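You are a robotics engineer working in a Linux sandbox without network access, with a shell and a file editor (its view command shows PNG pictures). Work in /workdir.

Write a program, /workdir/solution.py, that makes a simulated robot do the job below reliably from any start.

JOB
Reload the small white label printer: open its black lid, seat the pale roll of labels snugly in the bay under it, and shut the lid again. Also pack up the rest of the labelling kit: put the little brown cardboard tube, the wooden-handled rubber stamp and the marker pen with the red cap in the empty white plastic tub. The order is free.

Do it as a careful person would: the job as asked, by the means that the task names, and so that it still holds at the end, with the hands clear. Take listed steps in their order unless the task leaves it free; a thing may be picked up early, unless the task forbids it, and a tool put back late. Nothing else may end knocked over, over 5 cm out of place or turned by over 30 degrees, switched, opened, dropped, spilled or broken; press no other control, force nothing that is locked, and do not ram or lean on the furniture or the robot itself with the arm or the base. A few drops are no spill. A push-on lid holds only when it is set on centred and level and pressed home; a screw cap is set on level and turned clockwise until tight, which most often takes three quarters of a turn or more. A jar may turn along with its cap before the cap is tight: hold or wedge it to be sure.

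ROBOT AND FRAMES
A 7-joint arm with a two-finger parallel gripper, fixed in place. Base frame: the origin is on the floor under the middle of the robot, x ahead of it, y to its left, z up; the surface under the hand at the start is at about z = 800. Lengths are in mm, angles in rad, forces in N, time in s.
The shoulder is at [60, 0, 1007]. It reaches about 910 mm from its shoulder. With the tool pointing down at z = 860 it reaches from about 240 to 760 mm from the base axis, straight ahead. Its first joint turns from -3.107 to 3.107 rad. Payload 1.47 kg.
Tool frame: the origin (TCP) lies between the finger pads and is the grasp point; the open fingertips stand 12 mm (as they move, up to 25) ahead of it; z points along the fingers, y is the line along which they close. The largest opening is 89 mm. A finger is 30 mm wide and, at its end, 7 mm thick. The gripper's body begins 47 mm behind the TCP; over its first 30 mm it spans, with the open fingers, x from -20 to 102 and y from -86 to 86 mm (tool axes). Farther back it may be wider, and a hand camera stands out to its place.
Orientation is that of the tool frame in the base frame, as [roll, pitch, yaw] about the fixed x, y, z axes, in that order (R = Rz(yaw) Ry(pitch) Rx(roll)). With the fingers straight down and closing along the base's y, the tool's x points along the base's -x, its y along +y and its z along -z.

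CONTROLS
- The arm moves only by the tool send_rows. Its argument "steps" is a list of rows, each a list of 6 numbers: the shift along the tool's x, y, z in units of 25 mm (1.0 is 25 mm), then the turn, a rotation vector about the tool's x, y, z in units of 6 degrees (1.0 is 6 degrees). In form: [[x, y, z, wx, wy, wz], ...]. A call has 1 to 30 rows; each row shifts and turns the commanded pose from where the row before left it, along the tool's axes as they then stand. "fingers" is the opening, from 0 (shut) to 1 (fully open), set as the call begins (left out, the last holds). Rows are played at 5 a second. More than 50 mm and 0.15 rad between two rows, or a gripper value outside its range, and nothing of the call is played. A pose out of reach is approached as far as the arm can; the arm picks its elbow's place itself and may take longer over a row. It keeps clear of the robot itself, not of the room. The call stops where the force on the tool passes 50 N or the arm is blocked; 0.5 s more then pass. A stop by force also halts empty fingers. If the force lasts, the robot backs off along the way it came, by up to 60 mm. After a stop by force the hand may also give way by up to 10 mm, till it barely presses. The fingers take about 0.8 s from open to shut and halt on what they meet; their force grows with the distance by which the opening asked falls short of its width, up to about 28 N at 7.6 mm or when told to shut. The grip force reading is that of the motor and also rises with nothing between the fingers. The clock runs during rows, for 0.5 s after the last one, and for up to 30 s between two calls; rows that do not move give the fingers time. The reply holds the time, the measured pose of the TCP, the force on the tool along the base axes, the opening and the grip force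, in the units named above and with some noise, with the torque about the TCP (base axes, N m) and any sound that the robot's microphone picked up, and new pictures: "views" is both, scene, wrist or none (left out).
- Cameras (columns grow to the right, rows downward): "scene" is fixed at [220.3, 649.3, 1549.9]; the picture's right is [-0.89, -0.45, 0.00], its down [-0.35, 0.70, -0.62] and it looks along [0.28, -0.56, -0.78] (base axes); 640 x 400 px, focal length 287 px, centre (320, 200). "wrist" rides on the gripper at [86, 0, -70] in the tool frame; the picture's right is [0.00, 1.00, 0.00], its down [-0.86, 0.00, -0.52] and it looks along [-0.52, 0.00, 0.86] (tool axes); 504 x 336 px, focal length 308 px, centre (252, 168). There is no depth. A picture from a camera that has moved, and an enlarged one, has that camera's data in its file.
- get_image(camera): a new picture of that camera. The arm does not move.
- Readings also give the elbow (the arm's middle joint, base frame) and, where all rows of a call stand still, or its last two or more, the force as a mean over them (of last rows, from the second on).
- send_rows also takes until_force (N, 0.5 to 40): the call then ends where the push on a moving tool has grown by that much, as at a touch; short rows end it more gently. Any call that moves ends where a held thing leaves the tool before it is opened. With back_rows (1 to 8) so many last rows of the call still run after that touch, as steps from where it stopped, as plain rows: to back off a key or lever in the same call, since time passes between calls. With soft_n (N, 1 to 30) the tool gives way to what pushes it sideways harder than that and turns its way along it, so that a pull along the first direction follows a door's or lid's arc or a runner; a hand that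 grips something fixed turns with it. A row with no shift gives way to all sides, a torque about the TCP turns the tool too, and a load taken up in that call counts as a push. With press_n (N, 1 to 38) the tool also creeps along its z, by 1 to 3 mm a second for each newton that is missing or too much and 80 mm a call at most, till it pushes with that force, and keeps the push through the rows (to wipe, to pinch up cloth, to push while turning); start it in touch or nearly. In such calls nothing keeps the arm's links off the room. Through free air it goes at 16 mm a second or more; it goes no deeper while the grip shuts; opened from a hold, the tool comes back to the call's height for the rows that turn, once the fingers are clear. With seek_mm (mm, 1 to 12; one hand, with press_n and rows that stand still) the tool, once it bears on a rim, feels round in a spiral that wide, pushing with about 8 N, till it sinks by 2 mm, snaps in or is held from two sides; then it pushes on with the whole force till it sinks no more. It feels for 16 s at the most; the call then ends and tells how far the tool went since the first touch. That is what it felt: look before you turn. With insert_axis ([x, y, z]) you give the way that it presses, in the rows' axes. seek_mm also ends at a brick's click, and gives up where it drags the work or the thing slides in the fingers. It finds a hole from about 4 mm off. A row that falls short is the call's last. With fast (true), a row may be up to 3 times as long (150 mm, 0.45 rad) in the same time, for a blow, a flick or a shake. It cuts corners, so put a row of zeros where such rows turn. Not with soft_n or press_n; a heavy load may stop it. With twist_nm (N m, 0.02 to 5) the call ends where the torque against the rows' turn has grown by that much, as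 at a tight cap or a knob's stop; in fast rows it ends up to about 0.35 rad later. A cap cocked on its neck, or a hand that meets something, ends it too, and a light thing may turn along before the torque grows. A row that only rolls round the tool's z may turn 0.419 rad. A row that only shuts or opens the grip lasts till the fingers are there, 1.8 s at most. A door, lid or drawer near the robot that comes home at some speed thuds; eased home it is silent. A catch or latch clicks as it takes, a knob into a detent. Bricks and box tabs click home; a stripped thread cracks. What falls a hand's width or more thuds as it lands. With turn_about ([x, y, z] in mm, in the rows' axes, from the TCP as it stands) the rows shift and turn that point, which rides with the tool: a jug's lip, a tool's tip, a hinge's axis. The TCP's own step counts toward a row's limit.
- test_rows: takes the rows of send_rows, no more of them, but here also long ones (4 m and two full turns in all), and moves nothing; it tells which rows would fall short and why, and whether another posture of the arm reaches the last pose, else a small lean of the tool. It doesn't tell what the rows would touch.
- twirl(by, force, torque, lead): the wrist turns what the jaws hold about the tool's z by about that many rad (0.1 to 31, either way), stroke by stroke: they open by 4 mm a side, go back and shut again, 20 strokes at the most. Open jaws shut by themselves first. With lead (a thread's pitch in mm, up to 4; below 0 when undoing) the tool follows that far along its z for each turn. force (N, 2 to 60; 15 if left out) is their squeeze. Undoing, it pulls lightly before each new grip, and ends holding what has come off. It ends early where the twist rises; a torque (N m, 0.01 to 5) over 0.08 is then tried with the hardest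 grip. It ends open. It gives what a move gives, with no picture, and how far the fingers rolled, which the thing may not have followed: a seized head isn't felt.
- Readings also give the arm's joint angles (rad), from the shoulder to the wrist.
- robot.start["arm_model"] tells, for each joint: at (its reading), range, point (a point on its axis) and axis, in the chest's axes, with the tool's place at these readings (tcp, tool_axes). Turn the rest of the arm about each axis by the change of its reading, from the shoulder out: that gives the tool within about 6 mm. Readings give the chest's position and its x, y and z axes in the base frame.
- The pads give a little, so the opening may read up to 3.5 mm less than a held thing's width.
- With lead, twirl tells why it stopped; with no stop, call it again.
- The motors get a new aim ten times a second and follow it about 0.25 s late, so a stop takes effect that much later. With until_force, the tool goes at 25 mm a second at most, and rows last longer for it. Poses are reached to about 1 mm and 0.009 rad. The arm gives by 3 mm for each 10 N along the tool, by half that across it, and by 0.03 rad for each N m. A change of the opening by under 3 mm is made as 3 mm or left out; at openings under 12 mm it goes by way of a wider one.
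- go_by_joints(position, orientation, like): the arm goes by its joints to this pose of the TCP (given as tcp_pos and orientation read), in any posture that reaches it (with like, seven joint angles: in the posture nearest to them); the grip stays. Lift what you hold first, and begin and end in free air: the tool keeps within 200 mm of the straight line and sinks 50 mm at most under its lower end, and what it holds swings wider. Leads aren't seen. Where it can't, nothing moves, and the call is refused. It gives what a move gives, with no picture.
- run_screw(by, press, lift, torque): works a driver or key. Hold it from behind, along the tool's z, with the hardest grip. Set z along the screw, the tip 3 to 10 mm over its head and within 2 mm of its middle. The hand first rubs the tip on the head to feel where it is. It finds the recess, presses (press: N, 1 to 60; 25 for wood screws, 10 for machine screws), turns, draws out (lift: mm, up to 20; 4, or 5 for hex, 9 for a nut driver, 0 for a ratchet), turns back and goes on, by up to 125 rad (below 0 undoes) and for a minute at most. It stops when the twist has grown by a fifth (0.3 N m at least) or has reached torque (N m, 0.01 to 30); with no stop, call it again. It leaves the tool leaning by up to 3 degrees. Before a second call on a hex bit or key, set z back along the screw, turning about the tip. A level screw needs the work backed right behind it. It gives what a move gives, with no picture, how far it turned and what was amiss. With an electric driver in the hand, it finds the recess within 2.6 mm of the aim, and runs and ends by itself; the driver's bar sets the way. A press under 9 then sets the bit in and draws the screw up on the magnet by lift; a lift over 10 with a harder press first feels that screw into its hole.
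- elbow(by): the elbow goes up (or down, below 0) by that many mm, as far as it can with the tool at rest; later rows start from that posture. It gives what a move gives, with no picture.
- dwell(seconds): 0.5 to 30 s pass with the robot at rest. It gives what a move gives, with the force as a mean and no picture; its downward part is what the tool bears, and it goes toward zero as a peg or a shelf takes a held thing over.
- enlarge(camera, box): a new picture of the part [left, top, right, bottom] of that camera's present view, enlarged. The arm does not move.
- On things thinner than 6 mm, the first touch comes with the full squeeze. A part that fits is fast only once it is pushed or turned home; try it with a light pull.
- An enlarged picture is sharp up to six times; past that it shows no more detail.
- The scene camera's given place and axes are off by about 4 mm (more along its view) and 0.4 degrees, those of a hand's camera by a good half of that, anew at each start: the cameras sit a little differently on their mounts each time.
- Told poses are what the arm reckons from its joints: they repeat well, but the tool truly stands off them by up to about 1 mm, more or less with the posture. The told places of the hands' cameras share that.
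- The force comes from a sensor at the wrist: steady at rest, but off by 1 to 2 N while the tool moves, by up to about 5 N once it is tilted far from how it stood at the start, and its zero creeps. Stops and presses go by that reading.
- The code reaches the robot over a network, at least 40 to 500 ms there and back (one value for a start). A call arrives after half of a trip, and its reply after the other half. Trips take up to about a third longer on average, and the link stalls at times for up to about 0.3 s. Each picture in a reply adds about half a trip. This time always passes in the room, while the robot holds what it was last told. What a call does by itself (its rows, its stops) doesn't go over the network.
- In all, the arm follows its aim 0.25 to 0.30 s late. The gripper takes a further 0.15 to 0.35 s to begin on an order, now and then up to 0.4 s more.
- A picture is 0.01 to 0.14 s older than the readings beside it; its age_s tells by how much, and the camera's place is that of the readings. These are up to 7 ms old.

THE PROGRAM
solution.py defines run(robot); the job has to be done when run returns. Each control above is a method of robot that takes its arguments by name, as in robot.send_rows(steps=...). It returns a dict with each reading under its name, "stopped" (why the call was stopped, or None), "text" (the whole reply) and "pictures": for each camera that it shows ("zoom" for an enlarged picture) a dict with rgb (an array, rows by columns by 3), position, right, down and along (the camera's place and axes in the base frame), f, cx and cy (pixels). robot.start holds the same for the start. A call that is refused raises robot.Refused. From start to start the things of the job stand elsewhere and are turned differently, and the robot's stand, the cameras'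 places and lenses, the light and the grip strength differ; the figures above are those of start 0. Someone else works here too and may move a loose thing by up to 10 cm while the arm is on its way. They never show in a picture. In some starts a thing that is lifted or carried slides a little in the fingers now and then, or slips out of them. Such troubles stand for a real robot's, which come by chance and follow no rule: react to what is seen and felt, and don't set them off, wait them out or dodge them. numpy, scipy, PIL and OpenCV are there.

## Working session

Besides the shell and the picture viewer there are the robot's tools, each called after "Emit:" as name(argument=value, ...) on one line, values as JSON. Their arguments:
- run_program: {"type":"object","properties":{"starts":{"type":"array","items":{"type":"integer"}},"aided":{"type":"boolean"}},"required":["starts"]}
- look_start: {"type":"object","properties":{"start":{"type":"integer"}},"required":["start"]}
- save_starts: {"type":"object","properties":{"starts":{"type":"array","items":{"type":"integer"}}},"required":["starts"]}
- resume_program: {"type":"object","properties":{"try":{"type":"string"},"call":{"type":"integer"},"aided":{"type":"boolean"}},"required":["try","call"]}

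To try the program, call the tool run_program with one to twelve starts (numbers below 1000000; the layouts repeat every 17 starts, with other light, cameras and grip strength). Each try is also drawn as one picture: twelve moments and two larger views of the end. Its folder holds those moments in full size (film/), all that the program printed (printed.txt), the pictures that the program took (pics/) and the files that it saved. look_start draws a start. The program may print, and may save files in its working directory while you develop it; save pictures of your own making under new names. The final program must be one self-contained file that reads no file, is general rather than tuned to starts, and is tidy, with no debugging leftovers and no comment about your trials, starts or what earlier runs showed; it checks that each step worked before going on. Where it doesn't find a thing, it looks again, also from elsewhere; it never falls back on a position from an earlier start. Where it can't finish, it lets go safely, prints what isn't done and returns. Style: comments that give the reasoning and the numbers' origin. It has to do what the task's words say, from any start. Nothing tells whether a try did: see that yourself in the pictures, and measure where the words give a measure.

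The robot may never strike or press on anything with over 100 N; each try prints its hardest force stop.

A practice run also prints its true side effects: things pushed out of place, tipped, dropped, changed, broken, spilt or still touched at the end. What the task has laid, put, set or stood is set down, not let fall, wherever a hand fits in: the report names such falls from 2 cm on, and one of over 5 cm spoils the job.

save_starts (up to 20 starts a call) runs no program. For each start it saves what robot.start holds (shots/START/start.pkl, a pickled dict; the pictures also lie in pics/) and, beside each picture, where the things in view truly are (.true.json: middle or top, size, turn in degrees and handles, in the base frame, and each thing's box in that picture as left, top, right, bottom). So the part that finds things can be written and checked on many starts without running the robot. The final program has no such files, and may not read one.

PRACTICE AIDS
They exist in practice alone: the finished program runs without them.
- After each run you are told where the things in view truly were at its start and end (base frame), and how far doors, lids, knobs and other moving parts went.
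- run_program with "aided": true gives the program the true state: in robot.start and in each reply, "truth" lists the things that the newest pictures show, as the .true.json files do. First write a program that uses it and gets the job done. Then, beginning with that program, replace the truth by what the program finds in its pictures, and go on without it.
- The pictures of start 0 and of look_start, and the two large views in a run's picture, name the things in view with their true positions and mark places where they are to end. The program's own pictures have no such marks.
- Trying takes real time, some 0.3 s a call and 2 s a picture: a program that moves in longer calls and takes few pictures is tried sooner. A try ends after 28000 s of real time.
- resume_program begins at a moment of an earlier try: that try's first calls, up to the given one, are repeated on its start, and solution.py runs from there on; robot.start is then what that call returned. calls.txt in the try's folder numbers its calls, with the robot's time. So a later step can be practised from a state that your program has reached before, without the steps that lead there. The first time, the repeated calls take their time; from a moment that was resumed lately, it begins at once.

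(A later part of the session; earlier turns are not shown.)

View /workdir/tmp/s0.png

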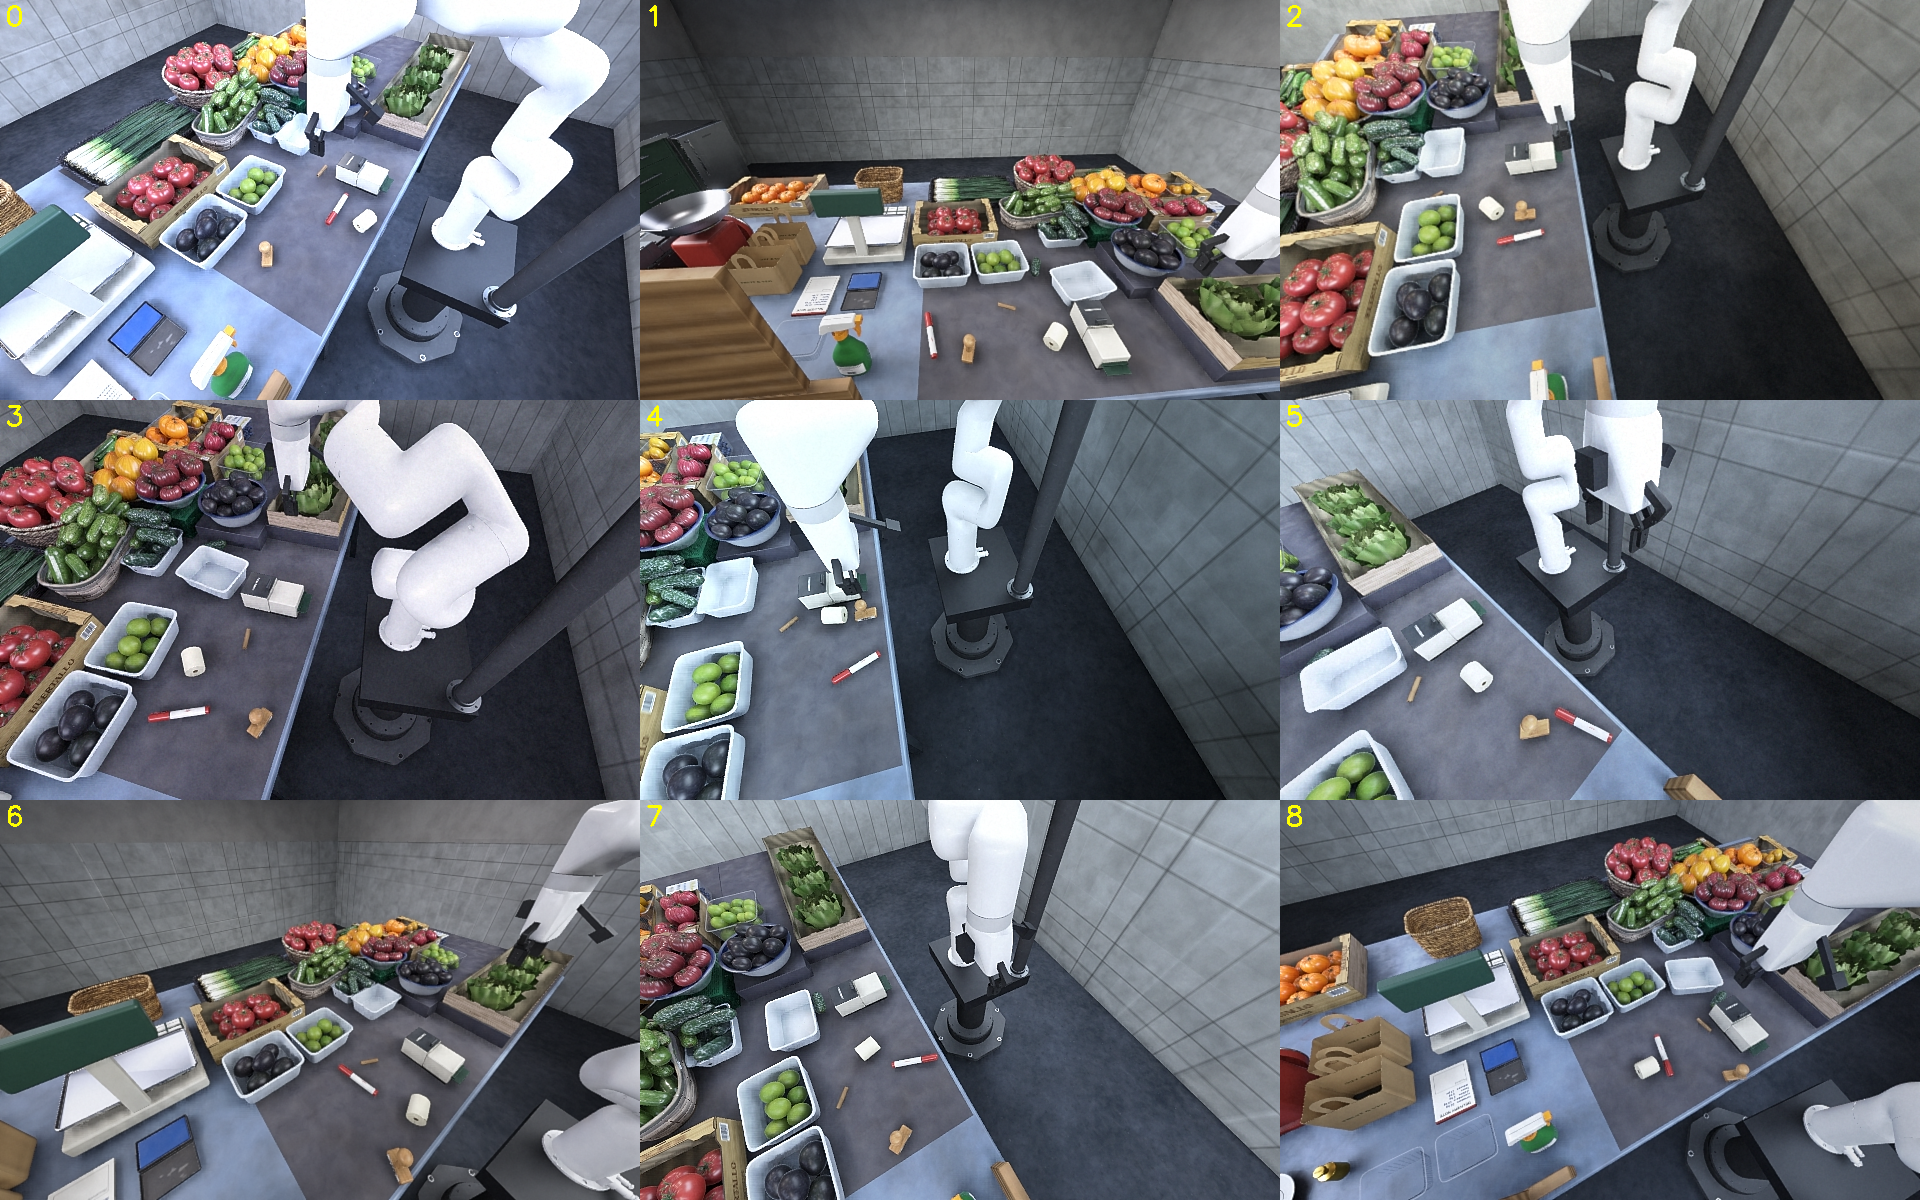

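View /workdir/tmp/s1.png

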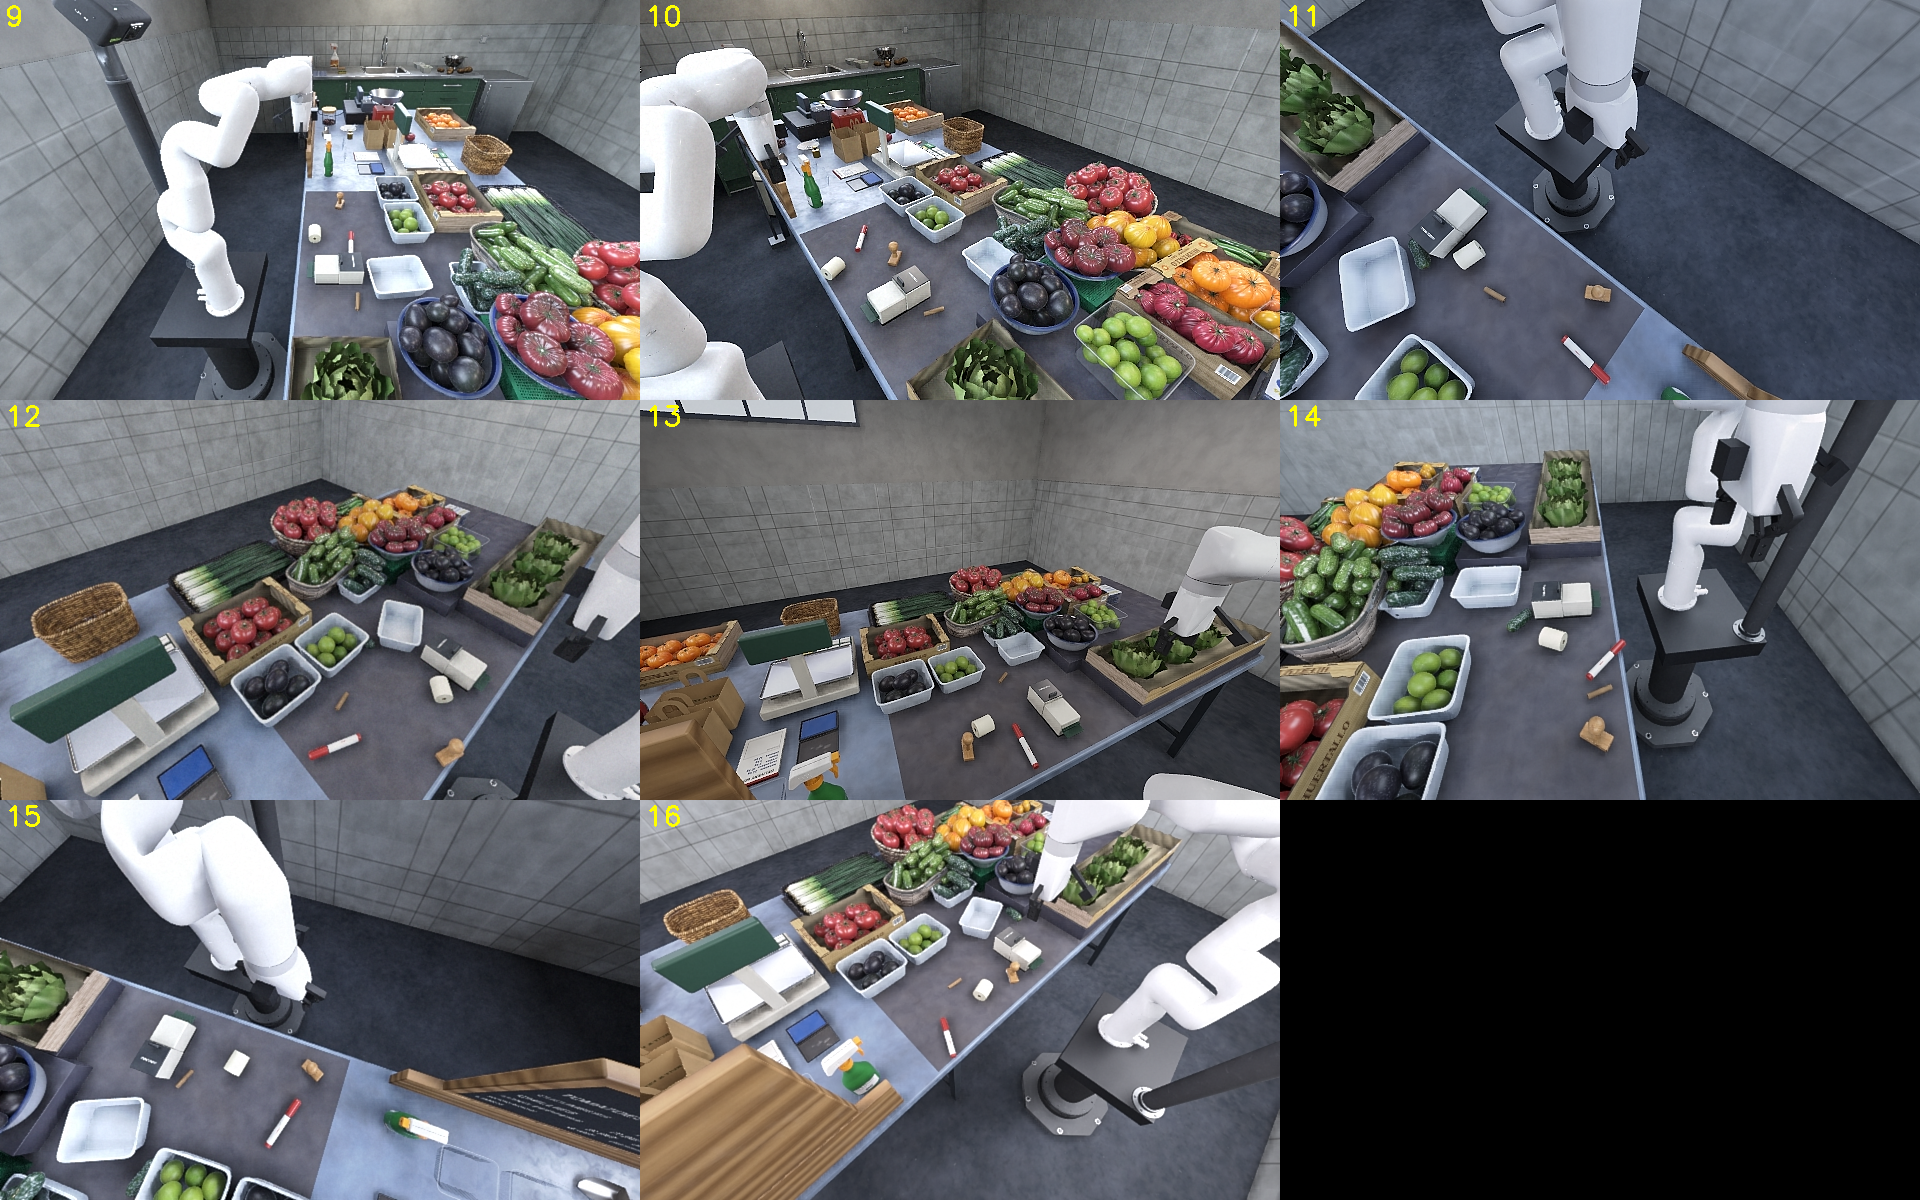

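View /workdir/tmp/w0.png

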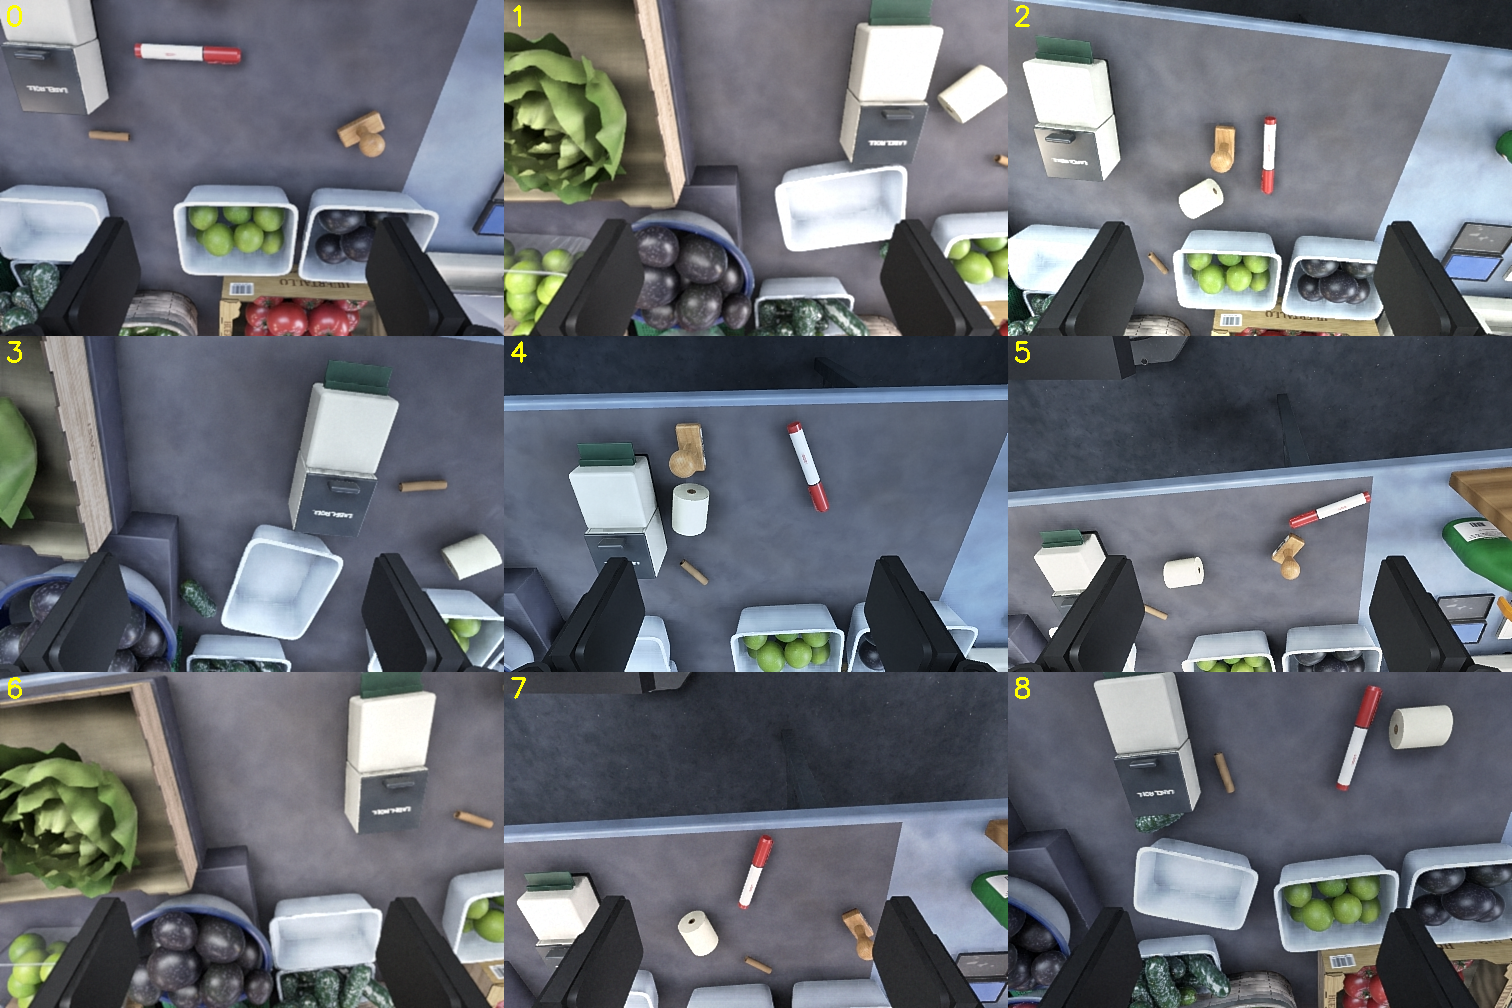

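View /workdir/tmp/w1.png

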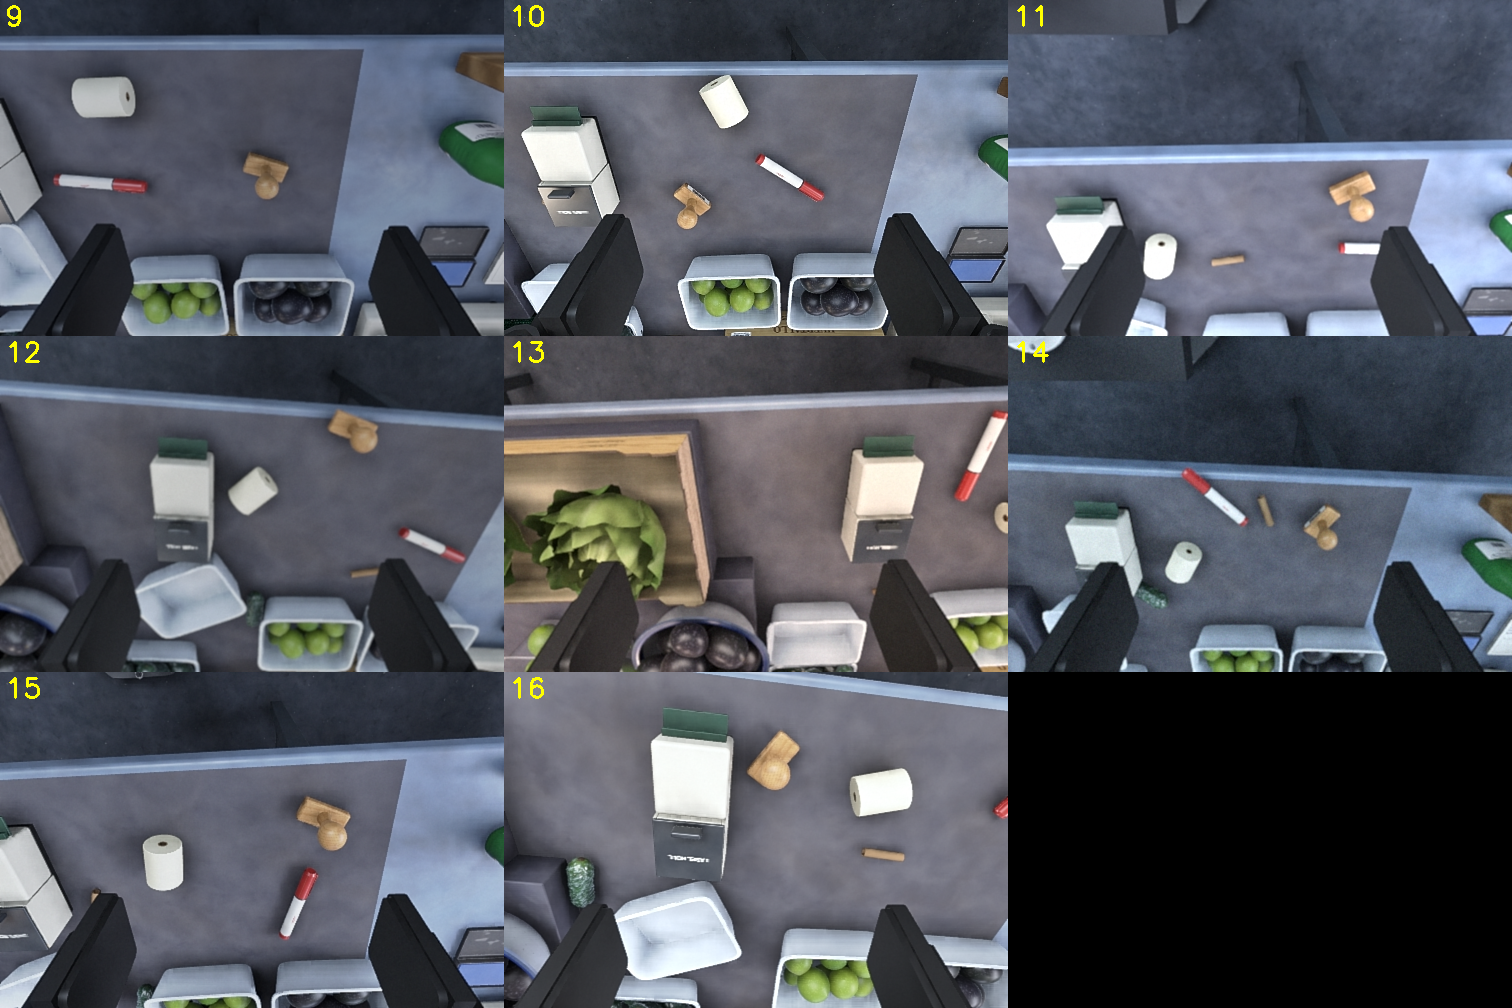

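```bash
cd /workdir; grep -o '{"name": "label roll bay[^}]*}' shots/*/pics/*.true.json;  grep -o '{"name": "dark cucumber[^}]*}' shots/*/pics/*scene.true.json; grep -o '{"name": "water mister"[^}]*}' shots/*/pics/*scene.true.json
cat > tmp/lib0.py <<'E'
import numpy as np, cv2, json, pickle
from scipy.spatial.transform import Rotation as Rot

def down(yaw=0.0, lean=0.0, side=0.0):
    """tool pointing down; yaw 0: tool x along -x. lean>0 tips the fingers toward +x (before yaw)"""
    R0=np.diag([-1.,1.,-1.])
    return Rot.from_euler('z',yaw).as_matrix()@Rot.from_euler('x',side).as_matrix()@Rot.from_euler('y',-lean).as_matrix()@R0

class Arm:
    def __init__(s, robot):
        s.r=robot; s.last=robot.start; s.sync(); s.truth={}; s.note(robot.start)
    def sync(s):
        s.p=np.array(s.last['tcp_pos'],float); s.R=Rot.from_euler('xyz',s.last['orientation']).as_matrix()
    def note(s,r):
        s.last=r
        for t in r.get('truth',[]) if not isinstance(r.get('truth'),dict) else r['truth'].get('things',[]):
            s.truth[t['name']]=t
        return r
    def rows(s,p,R,step=45,turn=0.14,p0=None,R0=None):
        p0=s.p if p0 is None else p0; R0=s.R if R0 is None else R0
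        rv=Rot.from_matrix(R0.T@R).as_rotvec()
        n=max(1,int(np.ceil(max(np.linalg.norm(p-p0)/step,np.linalg.norm(rv)/turn))))
        out=[];Rc=R0
        for i in range(n):
            out.append(list(Rc.T@(p-p0)/n/25)+list(np.degrees(rv/n)/6))
            Rc=Rc@Rot.from_rotvec(rv/n).as_matrix()
        return [[float(x) for x in r] for r in out]
    def go(s,p,R=None,step=45,turn=0.14,**k):
        p=np.array(p,float); R=s.R if R is None else R
        rows=s.rows(p,R,step,turn)
        for i in range(0,len(rows),30):
            kk=dict(k)
            if i+30<len(rows): kk.pop('views',None)
            r=s.note(s.r.send_rows(steps=rows[i:i+30],**kk))
            if r['stopped']: break
        s.sync()
        print('go',np.round(p,1),'->',r['tcp_pos'],r['orientation'],'F',r['contact_force'],'w',r['width'],r['finger_force'],'t',r['time_s'],r['stopped'])
        return r
    def grip(s,mm,n=1,**k):
        r=s.note(s.r.send_rows(steps=[[0]*6]*n,fingers=float(np.clip(mm/89,0,1)),**k)); s.sync()
        print('grip',mm,r['width'],r['finger_force'],r['contact_force'],r['tcp_pos'])
        return r
E
cat tmp/lib0.py > solution.py; cat >> solution.py <<'E'

def run(robot):
    a=Arm(robot)
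    print(robot.start.keys()); print(robot.start['truth'])
    lid=a.truth['label roll lid']
    h=np.array(lid['handles'][0]); ax=np.array(lid['axis']); yaw=np.arctan2(-ax[0],ax[1])
    e=np.array([np.cos(yaw),np.sin(yaw),0]); n=np.array([-e[1],e[0],0])
    a.go(h+[0,0,150],down(yaw),views='wrist')
    r=a.go(h+[0,0,50],down(yaw),views='wrist')
    print(r['text'])
    robot.enlarge(camera='wrist',box=[152,60,352,230])
    a.go(h+[0,0,50]+e*70,down(yaw),views='wrist')
    a.go(h+[0,0,100],down(yaw-np.pi/2),views='wrist')
    a.go(h+[0,0,50]+e*20,down(yaw-np.pi/2,0.4),views='wrist')
    r=robot.enlarge(camera='wrist',box=[152,60,352,230])
    print(r.keys(), r['text'])
    a.go(h+[0,0,100],down(yaw-np.pi/2),views='wrist')
    a.go(h+[0,0,100],down(yaw),views='both')
    a.go(h+[0,0,50]-e*30,down(yaw,0.5),views='both')
    robot.enlarge(camera='wrist',box=[152,60,352,230])
E
```

```text
shots/5/pics/000_scene.true.json:{"name": "label roll bay", "top": [522.0, 114.0, 814.0], "size": [68.0, 68.0], "yaw": -84.0}
shots/5/pics/000_wrist.true.json:{"name": "label roll bay", "top": [522.0, 114.0, 814.0], "size": [68.0, 68.0], "yaw": -84.0}
shots/6/pics/000_scene.true.json:{"name": "label roll bay", "top": [462.0, 125.0, 814.0], "size": [68.0, 68.0], "yaw": -83.0}
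shots/6/pics/000_wrist.true.json:{"name": "label roll bay", "top": [462.0, 125.0, 814.0], "size": [68.0, 68.0], "yaw": -83.0}
shots/9/pics/000_scene.true.json:{"name": "label roll bay", "top": [487.0, 56.0, 814.0], "size": [68.0, 68.0], "yaw": -90.0}
shots/9/pics/000_wrist.true.json:{"name": "label roll bay", "top": [487.0, 56.0, 814.0], "size": [68.0, 68.0], "yaw": -90.0}
shots/16/pics/000_scene.true.json:{"name": "dark cucumber", "centre": [633.0, -186.0, 816.0], "size": [87.0, 37.0, 35.0], "yaw": -13.0, "tilt": 170, "foot_top_z": [795.0, 838.0], "box": [365, 107, 382, 122]}
shots/8/pics/000_scene.true.json:{"name": "dark cucumber", "centre": [522.0, 81.0, 816.0], "size": [87.0, 37.0, 35.0], "yaw": -60.0, "tilt": 75, "foot_top_z": [793.0, 840.0], "box": [430, 191, 447, 208]}
shots/15/pics/000_scene.true.json:{"name": "water mister", "centre": [374.0, 712.0, 912.0], "size": [99.0, 52.0, 225.0], "yaw": 93.0, "tilt": 0, "foot_top_z": [800.0, 1025.0], "box": [383, 310, 448, 344]}
shots/9/pics/000_scene.true.json:{"name": "water mister", "centre": [423.0, 726.0, 912.0], "size": [99.0, 52.0, 225.0], "yaw": 90.0, "tilt": 0, "foot_top_z": [800.0, 1025.0], "box": [324, 134, 334, 177]}
```

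Emit:
run_program(starts=[0], aided=true)

```text
start 0: the program ran to its end; ended at 15 s after 11 calls; force stops 0; side effects: none; picture: runs/003_start0/film.png
truly, at the start (base frame, mm): label roll lid middle [436.0, -33.0, 876.0], turned to -0.0 degrees (shut 0.0, open 105.0); label roll middle [321.0, 138.0, 824.0], turned -111.0 degrees; spent roll core middle [541.0, -11.0, 806.0], turned 85.0 degrees; empty white tub middle [691.0, -128.0, 830.0], turned 86.0 degrees; rubber stamp middle [528.0, 367.0, 839.0], turned 121.0 degrees; marker pen middle [422.0, 123.0, 809.0], turned 88.0 degrees; label printer middle [386.0, -29.0, 836.0], turned -94.0 degrees; lime middle [667.0, 182.0, 828.0], turned -146.0 degrees; lime middle [675.0, 234.0, 831.0], turned 97.0 degrees; lime middle [704.0, 200.0, 853.0], turned -53.0 degrees; lime middle [708.0, 151.0, 856.0], turned -173.0 degrees; lime middle [675.0, 124.0, 829.0], turned 169.0 degrees; avocado middle [671.0, 353.0, 835.0], turned -11.0 degrees; lime tub middle [700.0, 180.0, 835.0], turned 89.0 degrees; water mister trigger middle [423.0, 609.0, 980.0], turned to -0.0 degrees (shut 0.0, open 20.0)
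truly, at the end (base frame, mm): label roll lid middle [436.0, -33.0, 876.0], turned to -0.0 degrees (shut 0.0, open 105.0); label roll middle [321.0, 138.0, 824.0], turned -111.0 degrees; spent roll core middle [541.0, -11.0, 806.0], turned 85.0 degrees; empty white tub middle [691.0, -128.0, 830.0], turned 86.0 degrees; rubber stamp middle [528.0, 367.0, 839.0], turned 121.0 degrees; marker pen middle [422.0, 123.0, 809.0], turned 88.0 degrees; label printer middle [386.0, -29.0, 836.0], turned -94.0 degrees; avocado middle [559.0, -272.0, 942.0], turned -142.0 degrees; avocado middle [611.0, -255.0, 921.0], turned 109.0 degrees; avocado middle [524.0, -319.0, 953.0], turned 118.0 degrees; avocado middle [600.0, -275.0, 977.0], turned 76.0 degrees; avocado middle [649.0, -239.0, 955.0], turned 87.0 degrees; lime middle [675.0, 124.0, 829.0], turned 169.0 degrees; avocado middle [638.0, -288.0, 958.0], turned 78.0 degrees; avocado middle [583.0, -337.0, 955.0], turned 97.0 degrees; lettuce middle [369.0, -403.0, 920.0], turned 86.0 degrees
truly, parts that move: label roll lid turns from 0 (shut) to 105 (open) degrees: -0 at the start, -0 to -0 on the way, -0 at the end; water mister trigger turns from 0 (shut) to 20 (open) degrees: -0 at the start, -0 to -0 on the way, -0 at the end
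]}, {'name': 'lime', 'centre': [675.0, 234.0, 831.0], 'size': [55.0, 52.0, 57.0], 'yaw': 97.0, 'tilt': 83, 'foot_top_z': [791.0, 870.0]}, {'name': 'lime', 'centre': [704.0, 200.0, 853.0], 'size': [51.0, 48.0, 53.0], 'yaw': -53.0, 'tilt': 66, 'foot_top_z': [810.0, 896.0]}, {'name': 'lime', 'centre': [708.0, 151.0, 856.0], 'size': [54.0, 52.0, 57.0], 'yaw': -173.0, 'tilt': 37, 'foot_top_z': [813.0, 899.0]}, {'name': 'lime', 'centre': [675.0, 124.0, 829.0], 'size': [50.0, 48.0, 54.0], 'yaw': 169.0, 'tilt': 34, 'foot_top_z': [790.0, 869.0]}, {'name': 'avocado', 'centre': [671.0, 353.0, 835.0], 'size': [64.0, 61.0, 74.0], 'yaw': -11.0, 'tilt': 91, 'foot_top_z': [798.0, 872.0]}, {'name': 'lime tub', 'centre': [700.0, 180.0, 835.0], 'size': [183.0, 153.0, 70.0], 'yaw': 89.0, 'tilt': 0, 'foot_top_z': [800.0, 870.0]}, {'name': 'water mister trigger', 'centre': [423.0, 609.0, 980.0], 'handles': [[423.0, 602.0, 975.0]], 'moves': 'turns', 'axis': [1.0, -0.07, 0.0], 'pivot': [423.0, 613.0, 1003.0], 'now': -0.0, 'shut_open': [0.0, 20.0]}]
go [ 408.  -31. 1037.] -> [407.4, -31.1, 1036.3] [3.142, 0.0, 3.075] F [-0.3, 0.4, 0.1] w 88.8 0.0 t 1.8 None
go [408. -31. 937.] -> [408.8, -31.0, 937.6] [-3.142, -0.003, 3.074] F [0.1, -0.3, 0.0] w 88.8 0.0 t 3.0 None
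time_s: 3.0
tcp_pos: [408.8, -31.0, 937.6]
orientation: [-3.142, -0.003, 3.074]
contact_force: [0.1, -0.3, 0.0]
wrist_torque: [0.04, 0.01, 0.0]
width: 88.8
finger_force: 0.0
joint angles: [0.613, -0.466, -0.646, 2.485, -0.314, 1.065, -2.896]
elbow: [1.2, -79.9, 1288.1]
joints allow a turn about the tool's z of: [6.283, -0.873]
chest position: [0.1, 0.2, 1006.9]
chest axes: [[1.0, 0.0, 0.0], [0.0, 1.0, 0.0], [0.0, 0.0, 1.0]]
go [477.8 -35.9 937. ] -> [478.2, -36.1, 937.6] [-3.138, 0.007, 3.065] F [0.1, 0.3, 0.0] w 88.8 0.1 t 4.4 None
go [408. -31. 987.] -> [407.9, -31.1, 987.0] [3.14, -0.003, 1.501] F [0.2, 0.1, 0.1] w 88.8 0.1 t 7.5 None
go [428.  -32.4 937. ] -> [427.7, -32.6, 936.5] [-3.14, 0.396, 1.506] F [-0.1, -0.6, -0.8] w 88.8 0.0 t 8.8 None
dict_keys(['stopped', 'text', '1.98 times; it has an f, cx and cy of its own', 'truth', 'pictures']) 1.98 times; it has an f, cx and cy of its own
go [408. -31. 987.] -> [408.0, -30.6, 987.6] [3.141, 0.003, 1.498] F [0.5, -0.1, 0.2] w 88.8 0.2 t 10.2 None
go [408. -31. 987.] -> [407.4, -30.8, 985.7] [-3.142, -0.005, 3.074] F [0.2, -0.1, 0.0] w 88.8 0.0 t 13.2 None
go [378.1 -28.9 937. ] -> [378.1, -27.6, 936.7] [-3.137, 0.499, 3.074] F [-0.1, 0.3, 0.2] w 88.8 0.0 t 14.7 None
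```

```bash
cd /workdir; ls runs/003_start0 runs/003_start0/pics; cat runs/003_start0/calls.txt; cat > tmp/m.py <<'E'
import sys,cv2,numpy as np,os
out=sys.argv[1]; n=int(sys.argv[2]); W=int(sys.argv[3]); fs=sys.argv[4:]
L=[]
H=W*2//3
for f in fs:
    im=cv2.imread(f); s=min(W/im.shape[1],H/im.shape[0]); im=cv2.resize(im,None,fx=s,fy=s,interpolation=cv2.INTER_CUBIC if s>1 else cv2.INTER_AREA)
    c=np.zeros((H,W,3),np.uint8); c[:im.shape[0],:im.shape[1]]=im[:H,:W]
    cv2.putText(c,'/'.join(f.split('/')[1:2]+f.split('/')[-1:])[:-4],(3,14),0,0.45,(0,255,255),1); L.append(c)
L+= [L[0]*0]*((-len(L))%n)
cv2.imwrite(out,np.vstack([np.hstack(L[i:i+n]) for i in range(0,len(L),n)]))
E
python3 tmp/m.py tmp/a.png 3 660 $(ls runs/003_start0/pics/*.png | grep -v 000_ | grep -v scene| head -12)
```

```text
runs/003_start0:
calls.txt
film
film.png
pics
printed.txt
solution.py

runs/003_start0/pics:
000_scene.json
000_scene.png
000_wrist.json
000_wrist.png
001_wrist.json
001_wrist.png
002_wrist.json
002_wrist.png
003_zoom.json
003_zoom.png
004_wrist.json
004_wrist.png
005_wrist.json
005_wrist.png
007_wrist.json
007_wrist.png
008_zoom.json
008_zoom.png
009_wrist.json
009_wrist.png
010_scene.json
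010_scene.png
010_wrist.json
010_wrist.png
011_scene.json
011_scene.png
011_wrist.json
011_wrist.png
012_zoom.json
012_zoom.png
1 1.8 s send_rows
2 3.0 s send_rows
3 3.2 s enlarge
4 4.4 s send_rows
5 7.5 s send_rows
6 8.8 s send_rows
7 8.9 s enlarge
8 10.2 s send_rows
9 13.2 s send_rows
10 14.7 s send_rows
11 14.9 s enlarge
```

View /workdir/tmp/a.png

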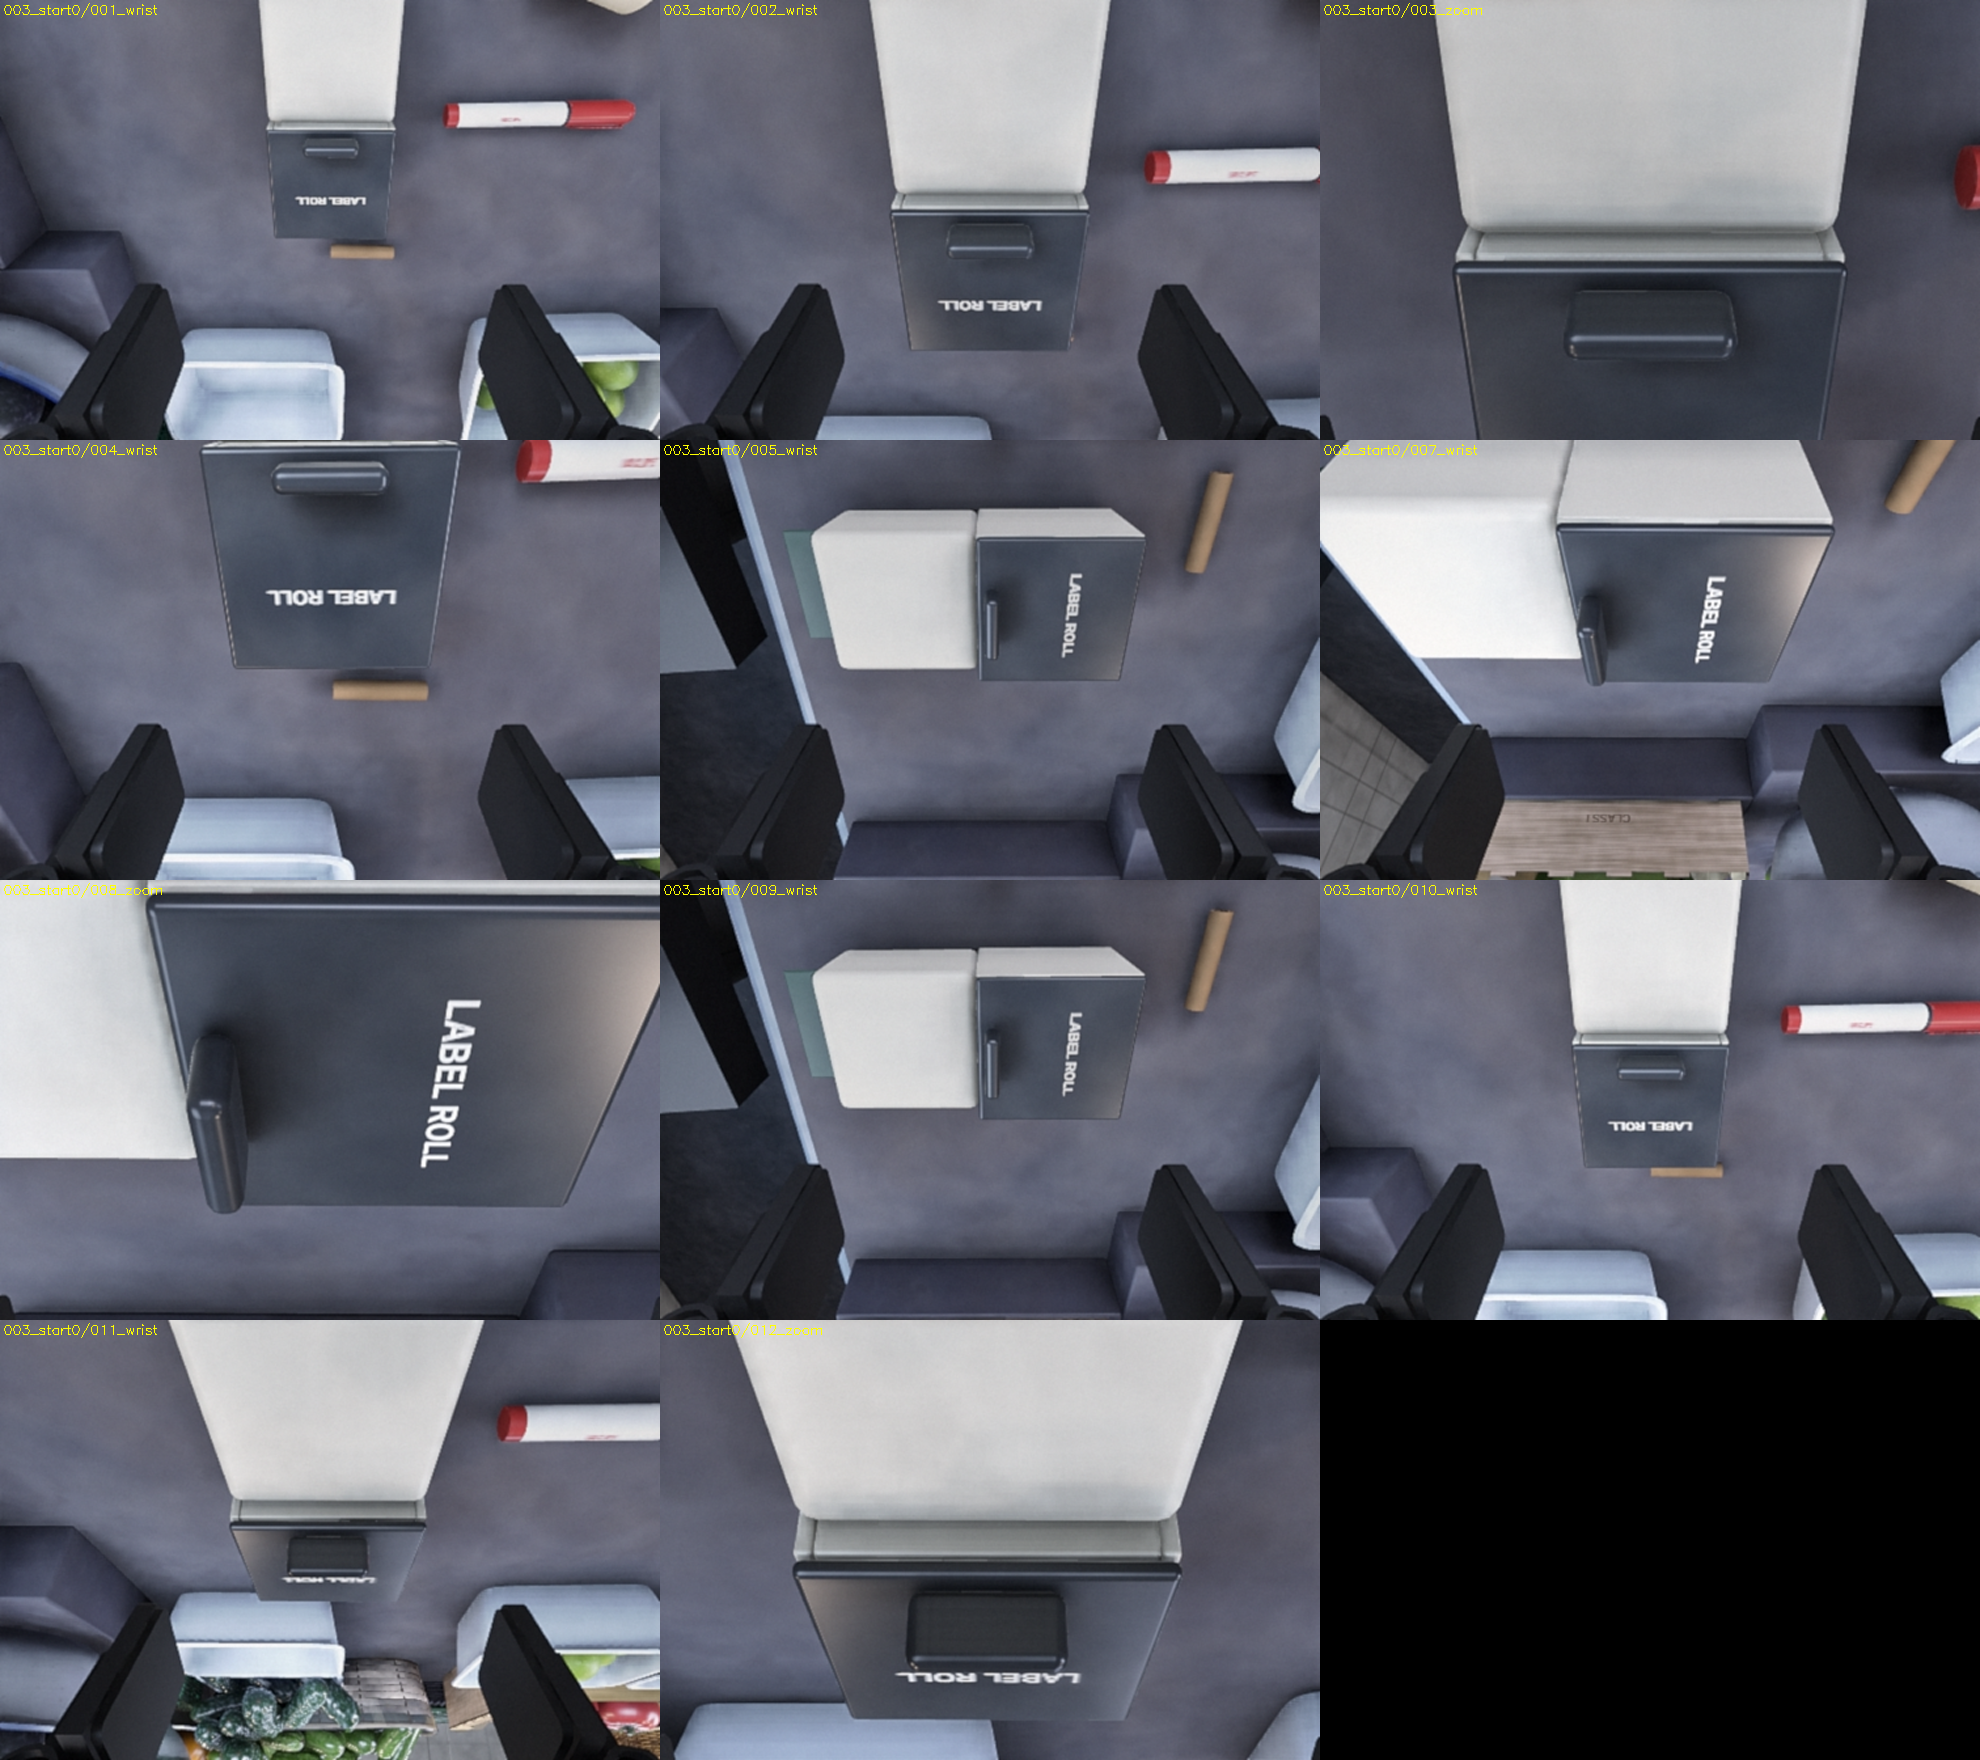

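```bash
cd /workdir; cat >> tmp/lib0.py <<'E'
    def path(s,poses,**k):
        rows=[];p0,R0=s.p,s.R
        for p,R in poses:
            rows+=s.rows(np.array(p,float),R,45,0.14,p0,R0); p0,R0=np.array(p,float),R
        r=s.note(s.r.send_rows(steps=rows,**k)); s.sync()
        print('path',np.round(p0,1),'->',r['tcp_pos'],r['orientation'],'F',r['contact_force'],'T',r['wrist_torque'],'w',r['width'],r['finger_force'],'t',r['time_s'],r['stopped'],[l for l in r['text'].split('\n') if 'sound' in l or 'heard' in l])
        return r
def tip(w): return 12+np.sqrt(55**2-(w/2-9)**2)-42.04
Z=np.array([0,0,1.])
E
cat tmp/lib0.py > solution.py; cat >> solution.py <<'E'

def run(robot):
    a=Arm(robot)
    lid=a.truth['label roll lid']
    h=np.array(lid['handles'][0]); ax=np.array(lid['axis']); yaw=np.arctan2(-ax[0],ax[1]); pv=np.array(lid['pivot'])
    e=np.array([np.cos(yaw),np.sin(yaw),0]); n=np.array([-e[1],e[0],0])
    R=down(yaw,np.radians(15))
    g=h+Z*(-3)-R[:,2]*tip(32)
    a.go(g-R[:,2]*60,R,fingers=50/89)
    a.go(g,R,views='wrist',until_force=8)
    a.grip(0,views='both')
    def at(d):
        Q=Rot.from_rotvec(n*np.radians(d)).as_matrix()
        return pv+Q@(g-pv),Q@R
    for d in range(2,42,2):
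        r=a.path([at(d)],**({'views':'both'} if d in (40,) else {}))
        print(d,a.truth['label roll lid']['now'])
    print(r['text'])
    a.grip(55,n=4,views='both')
    print(a.truth['label roll lid'])
    a.go(a.p-a.R[:,2]*50,views='both')
    print(a.truth['label roll lid'],a.truth['label printer'])
E
```

```text
(no output)
```

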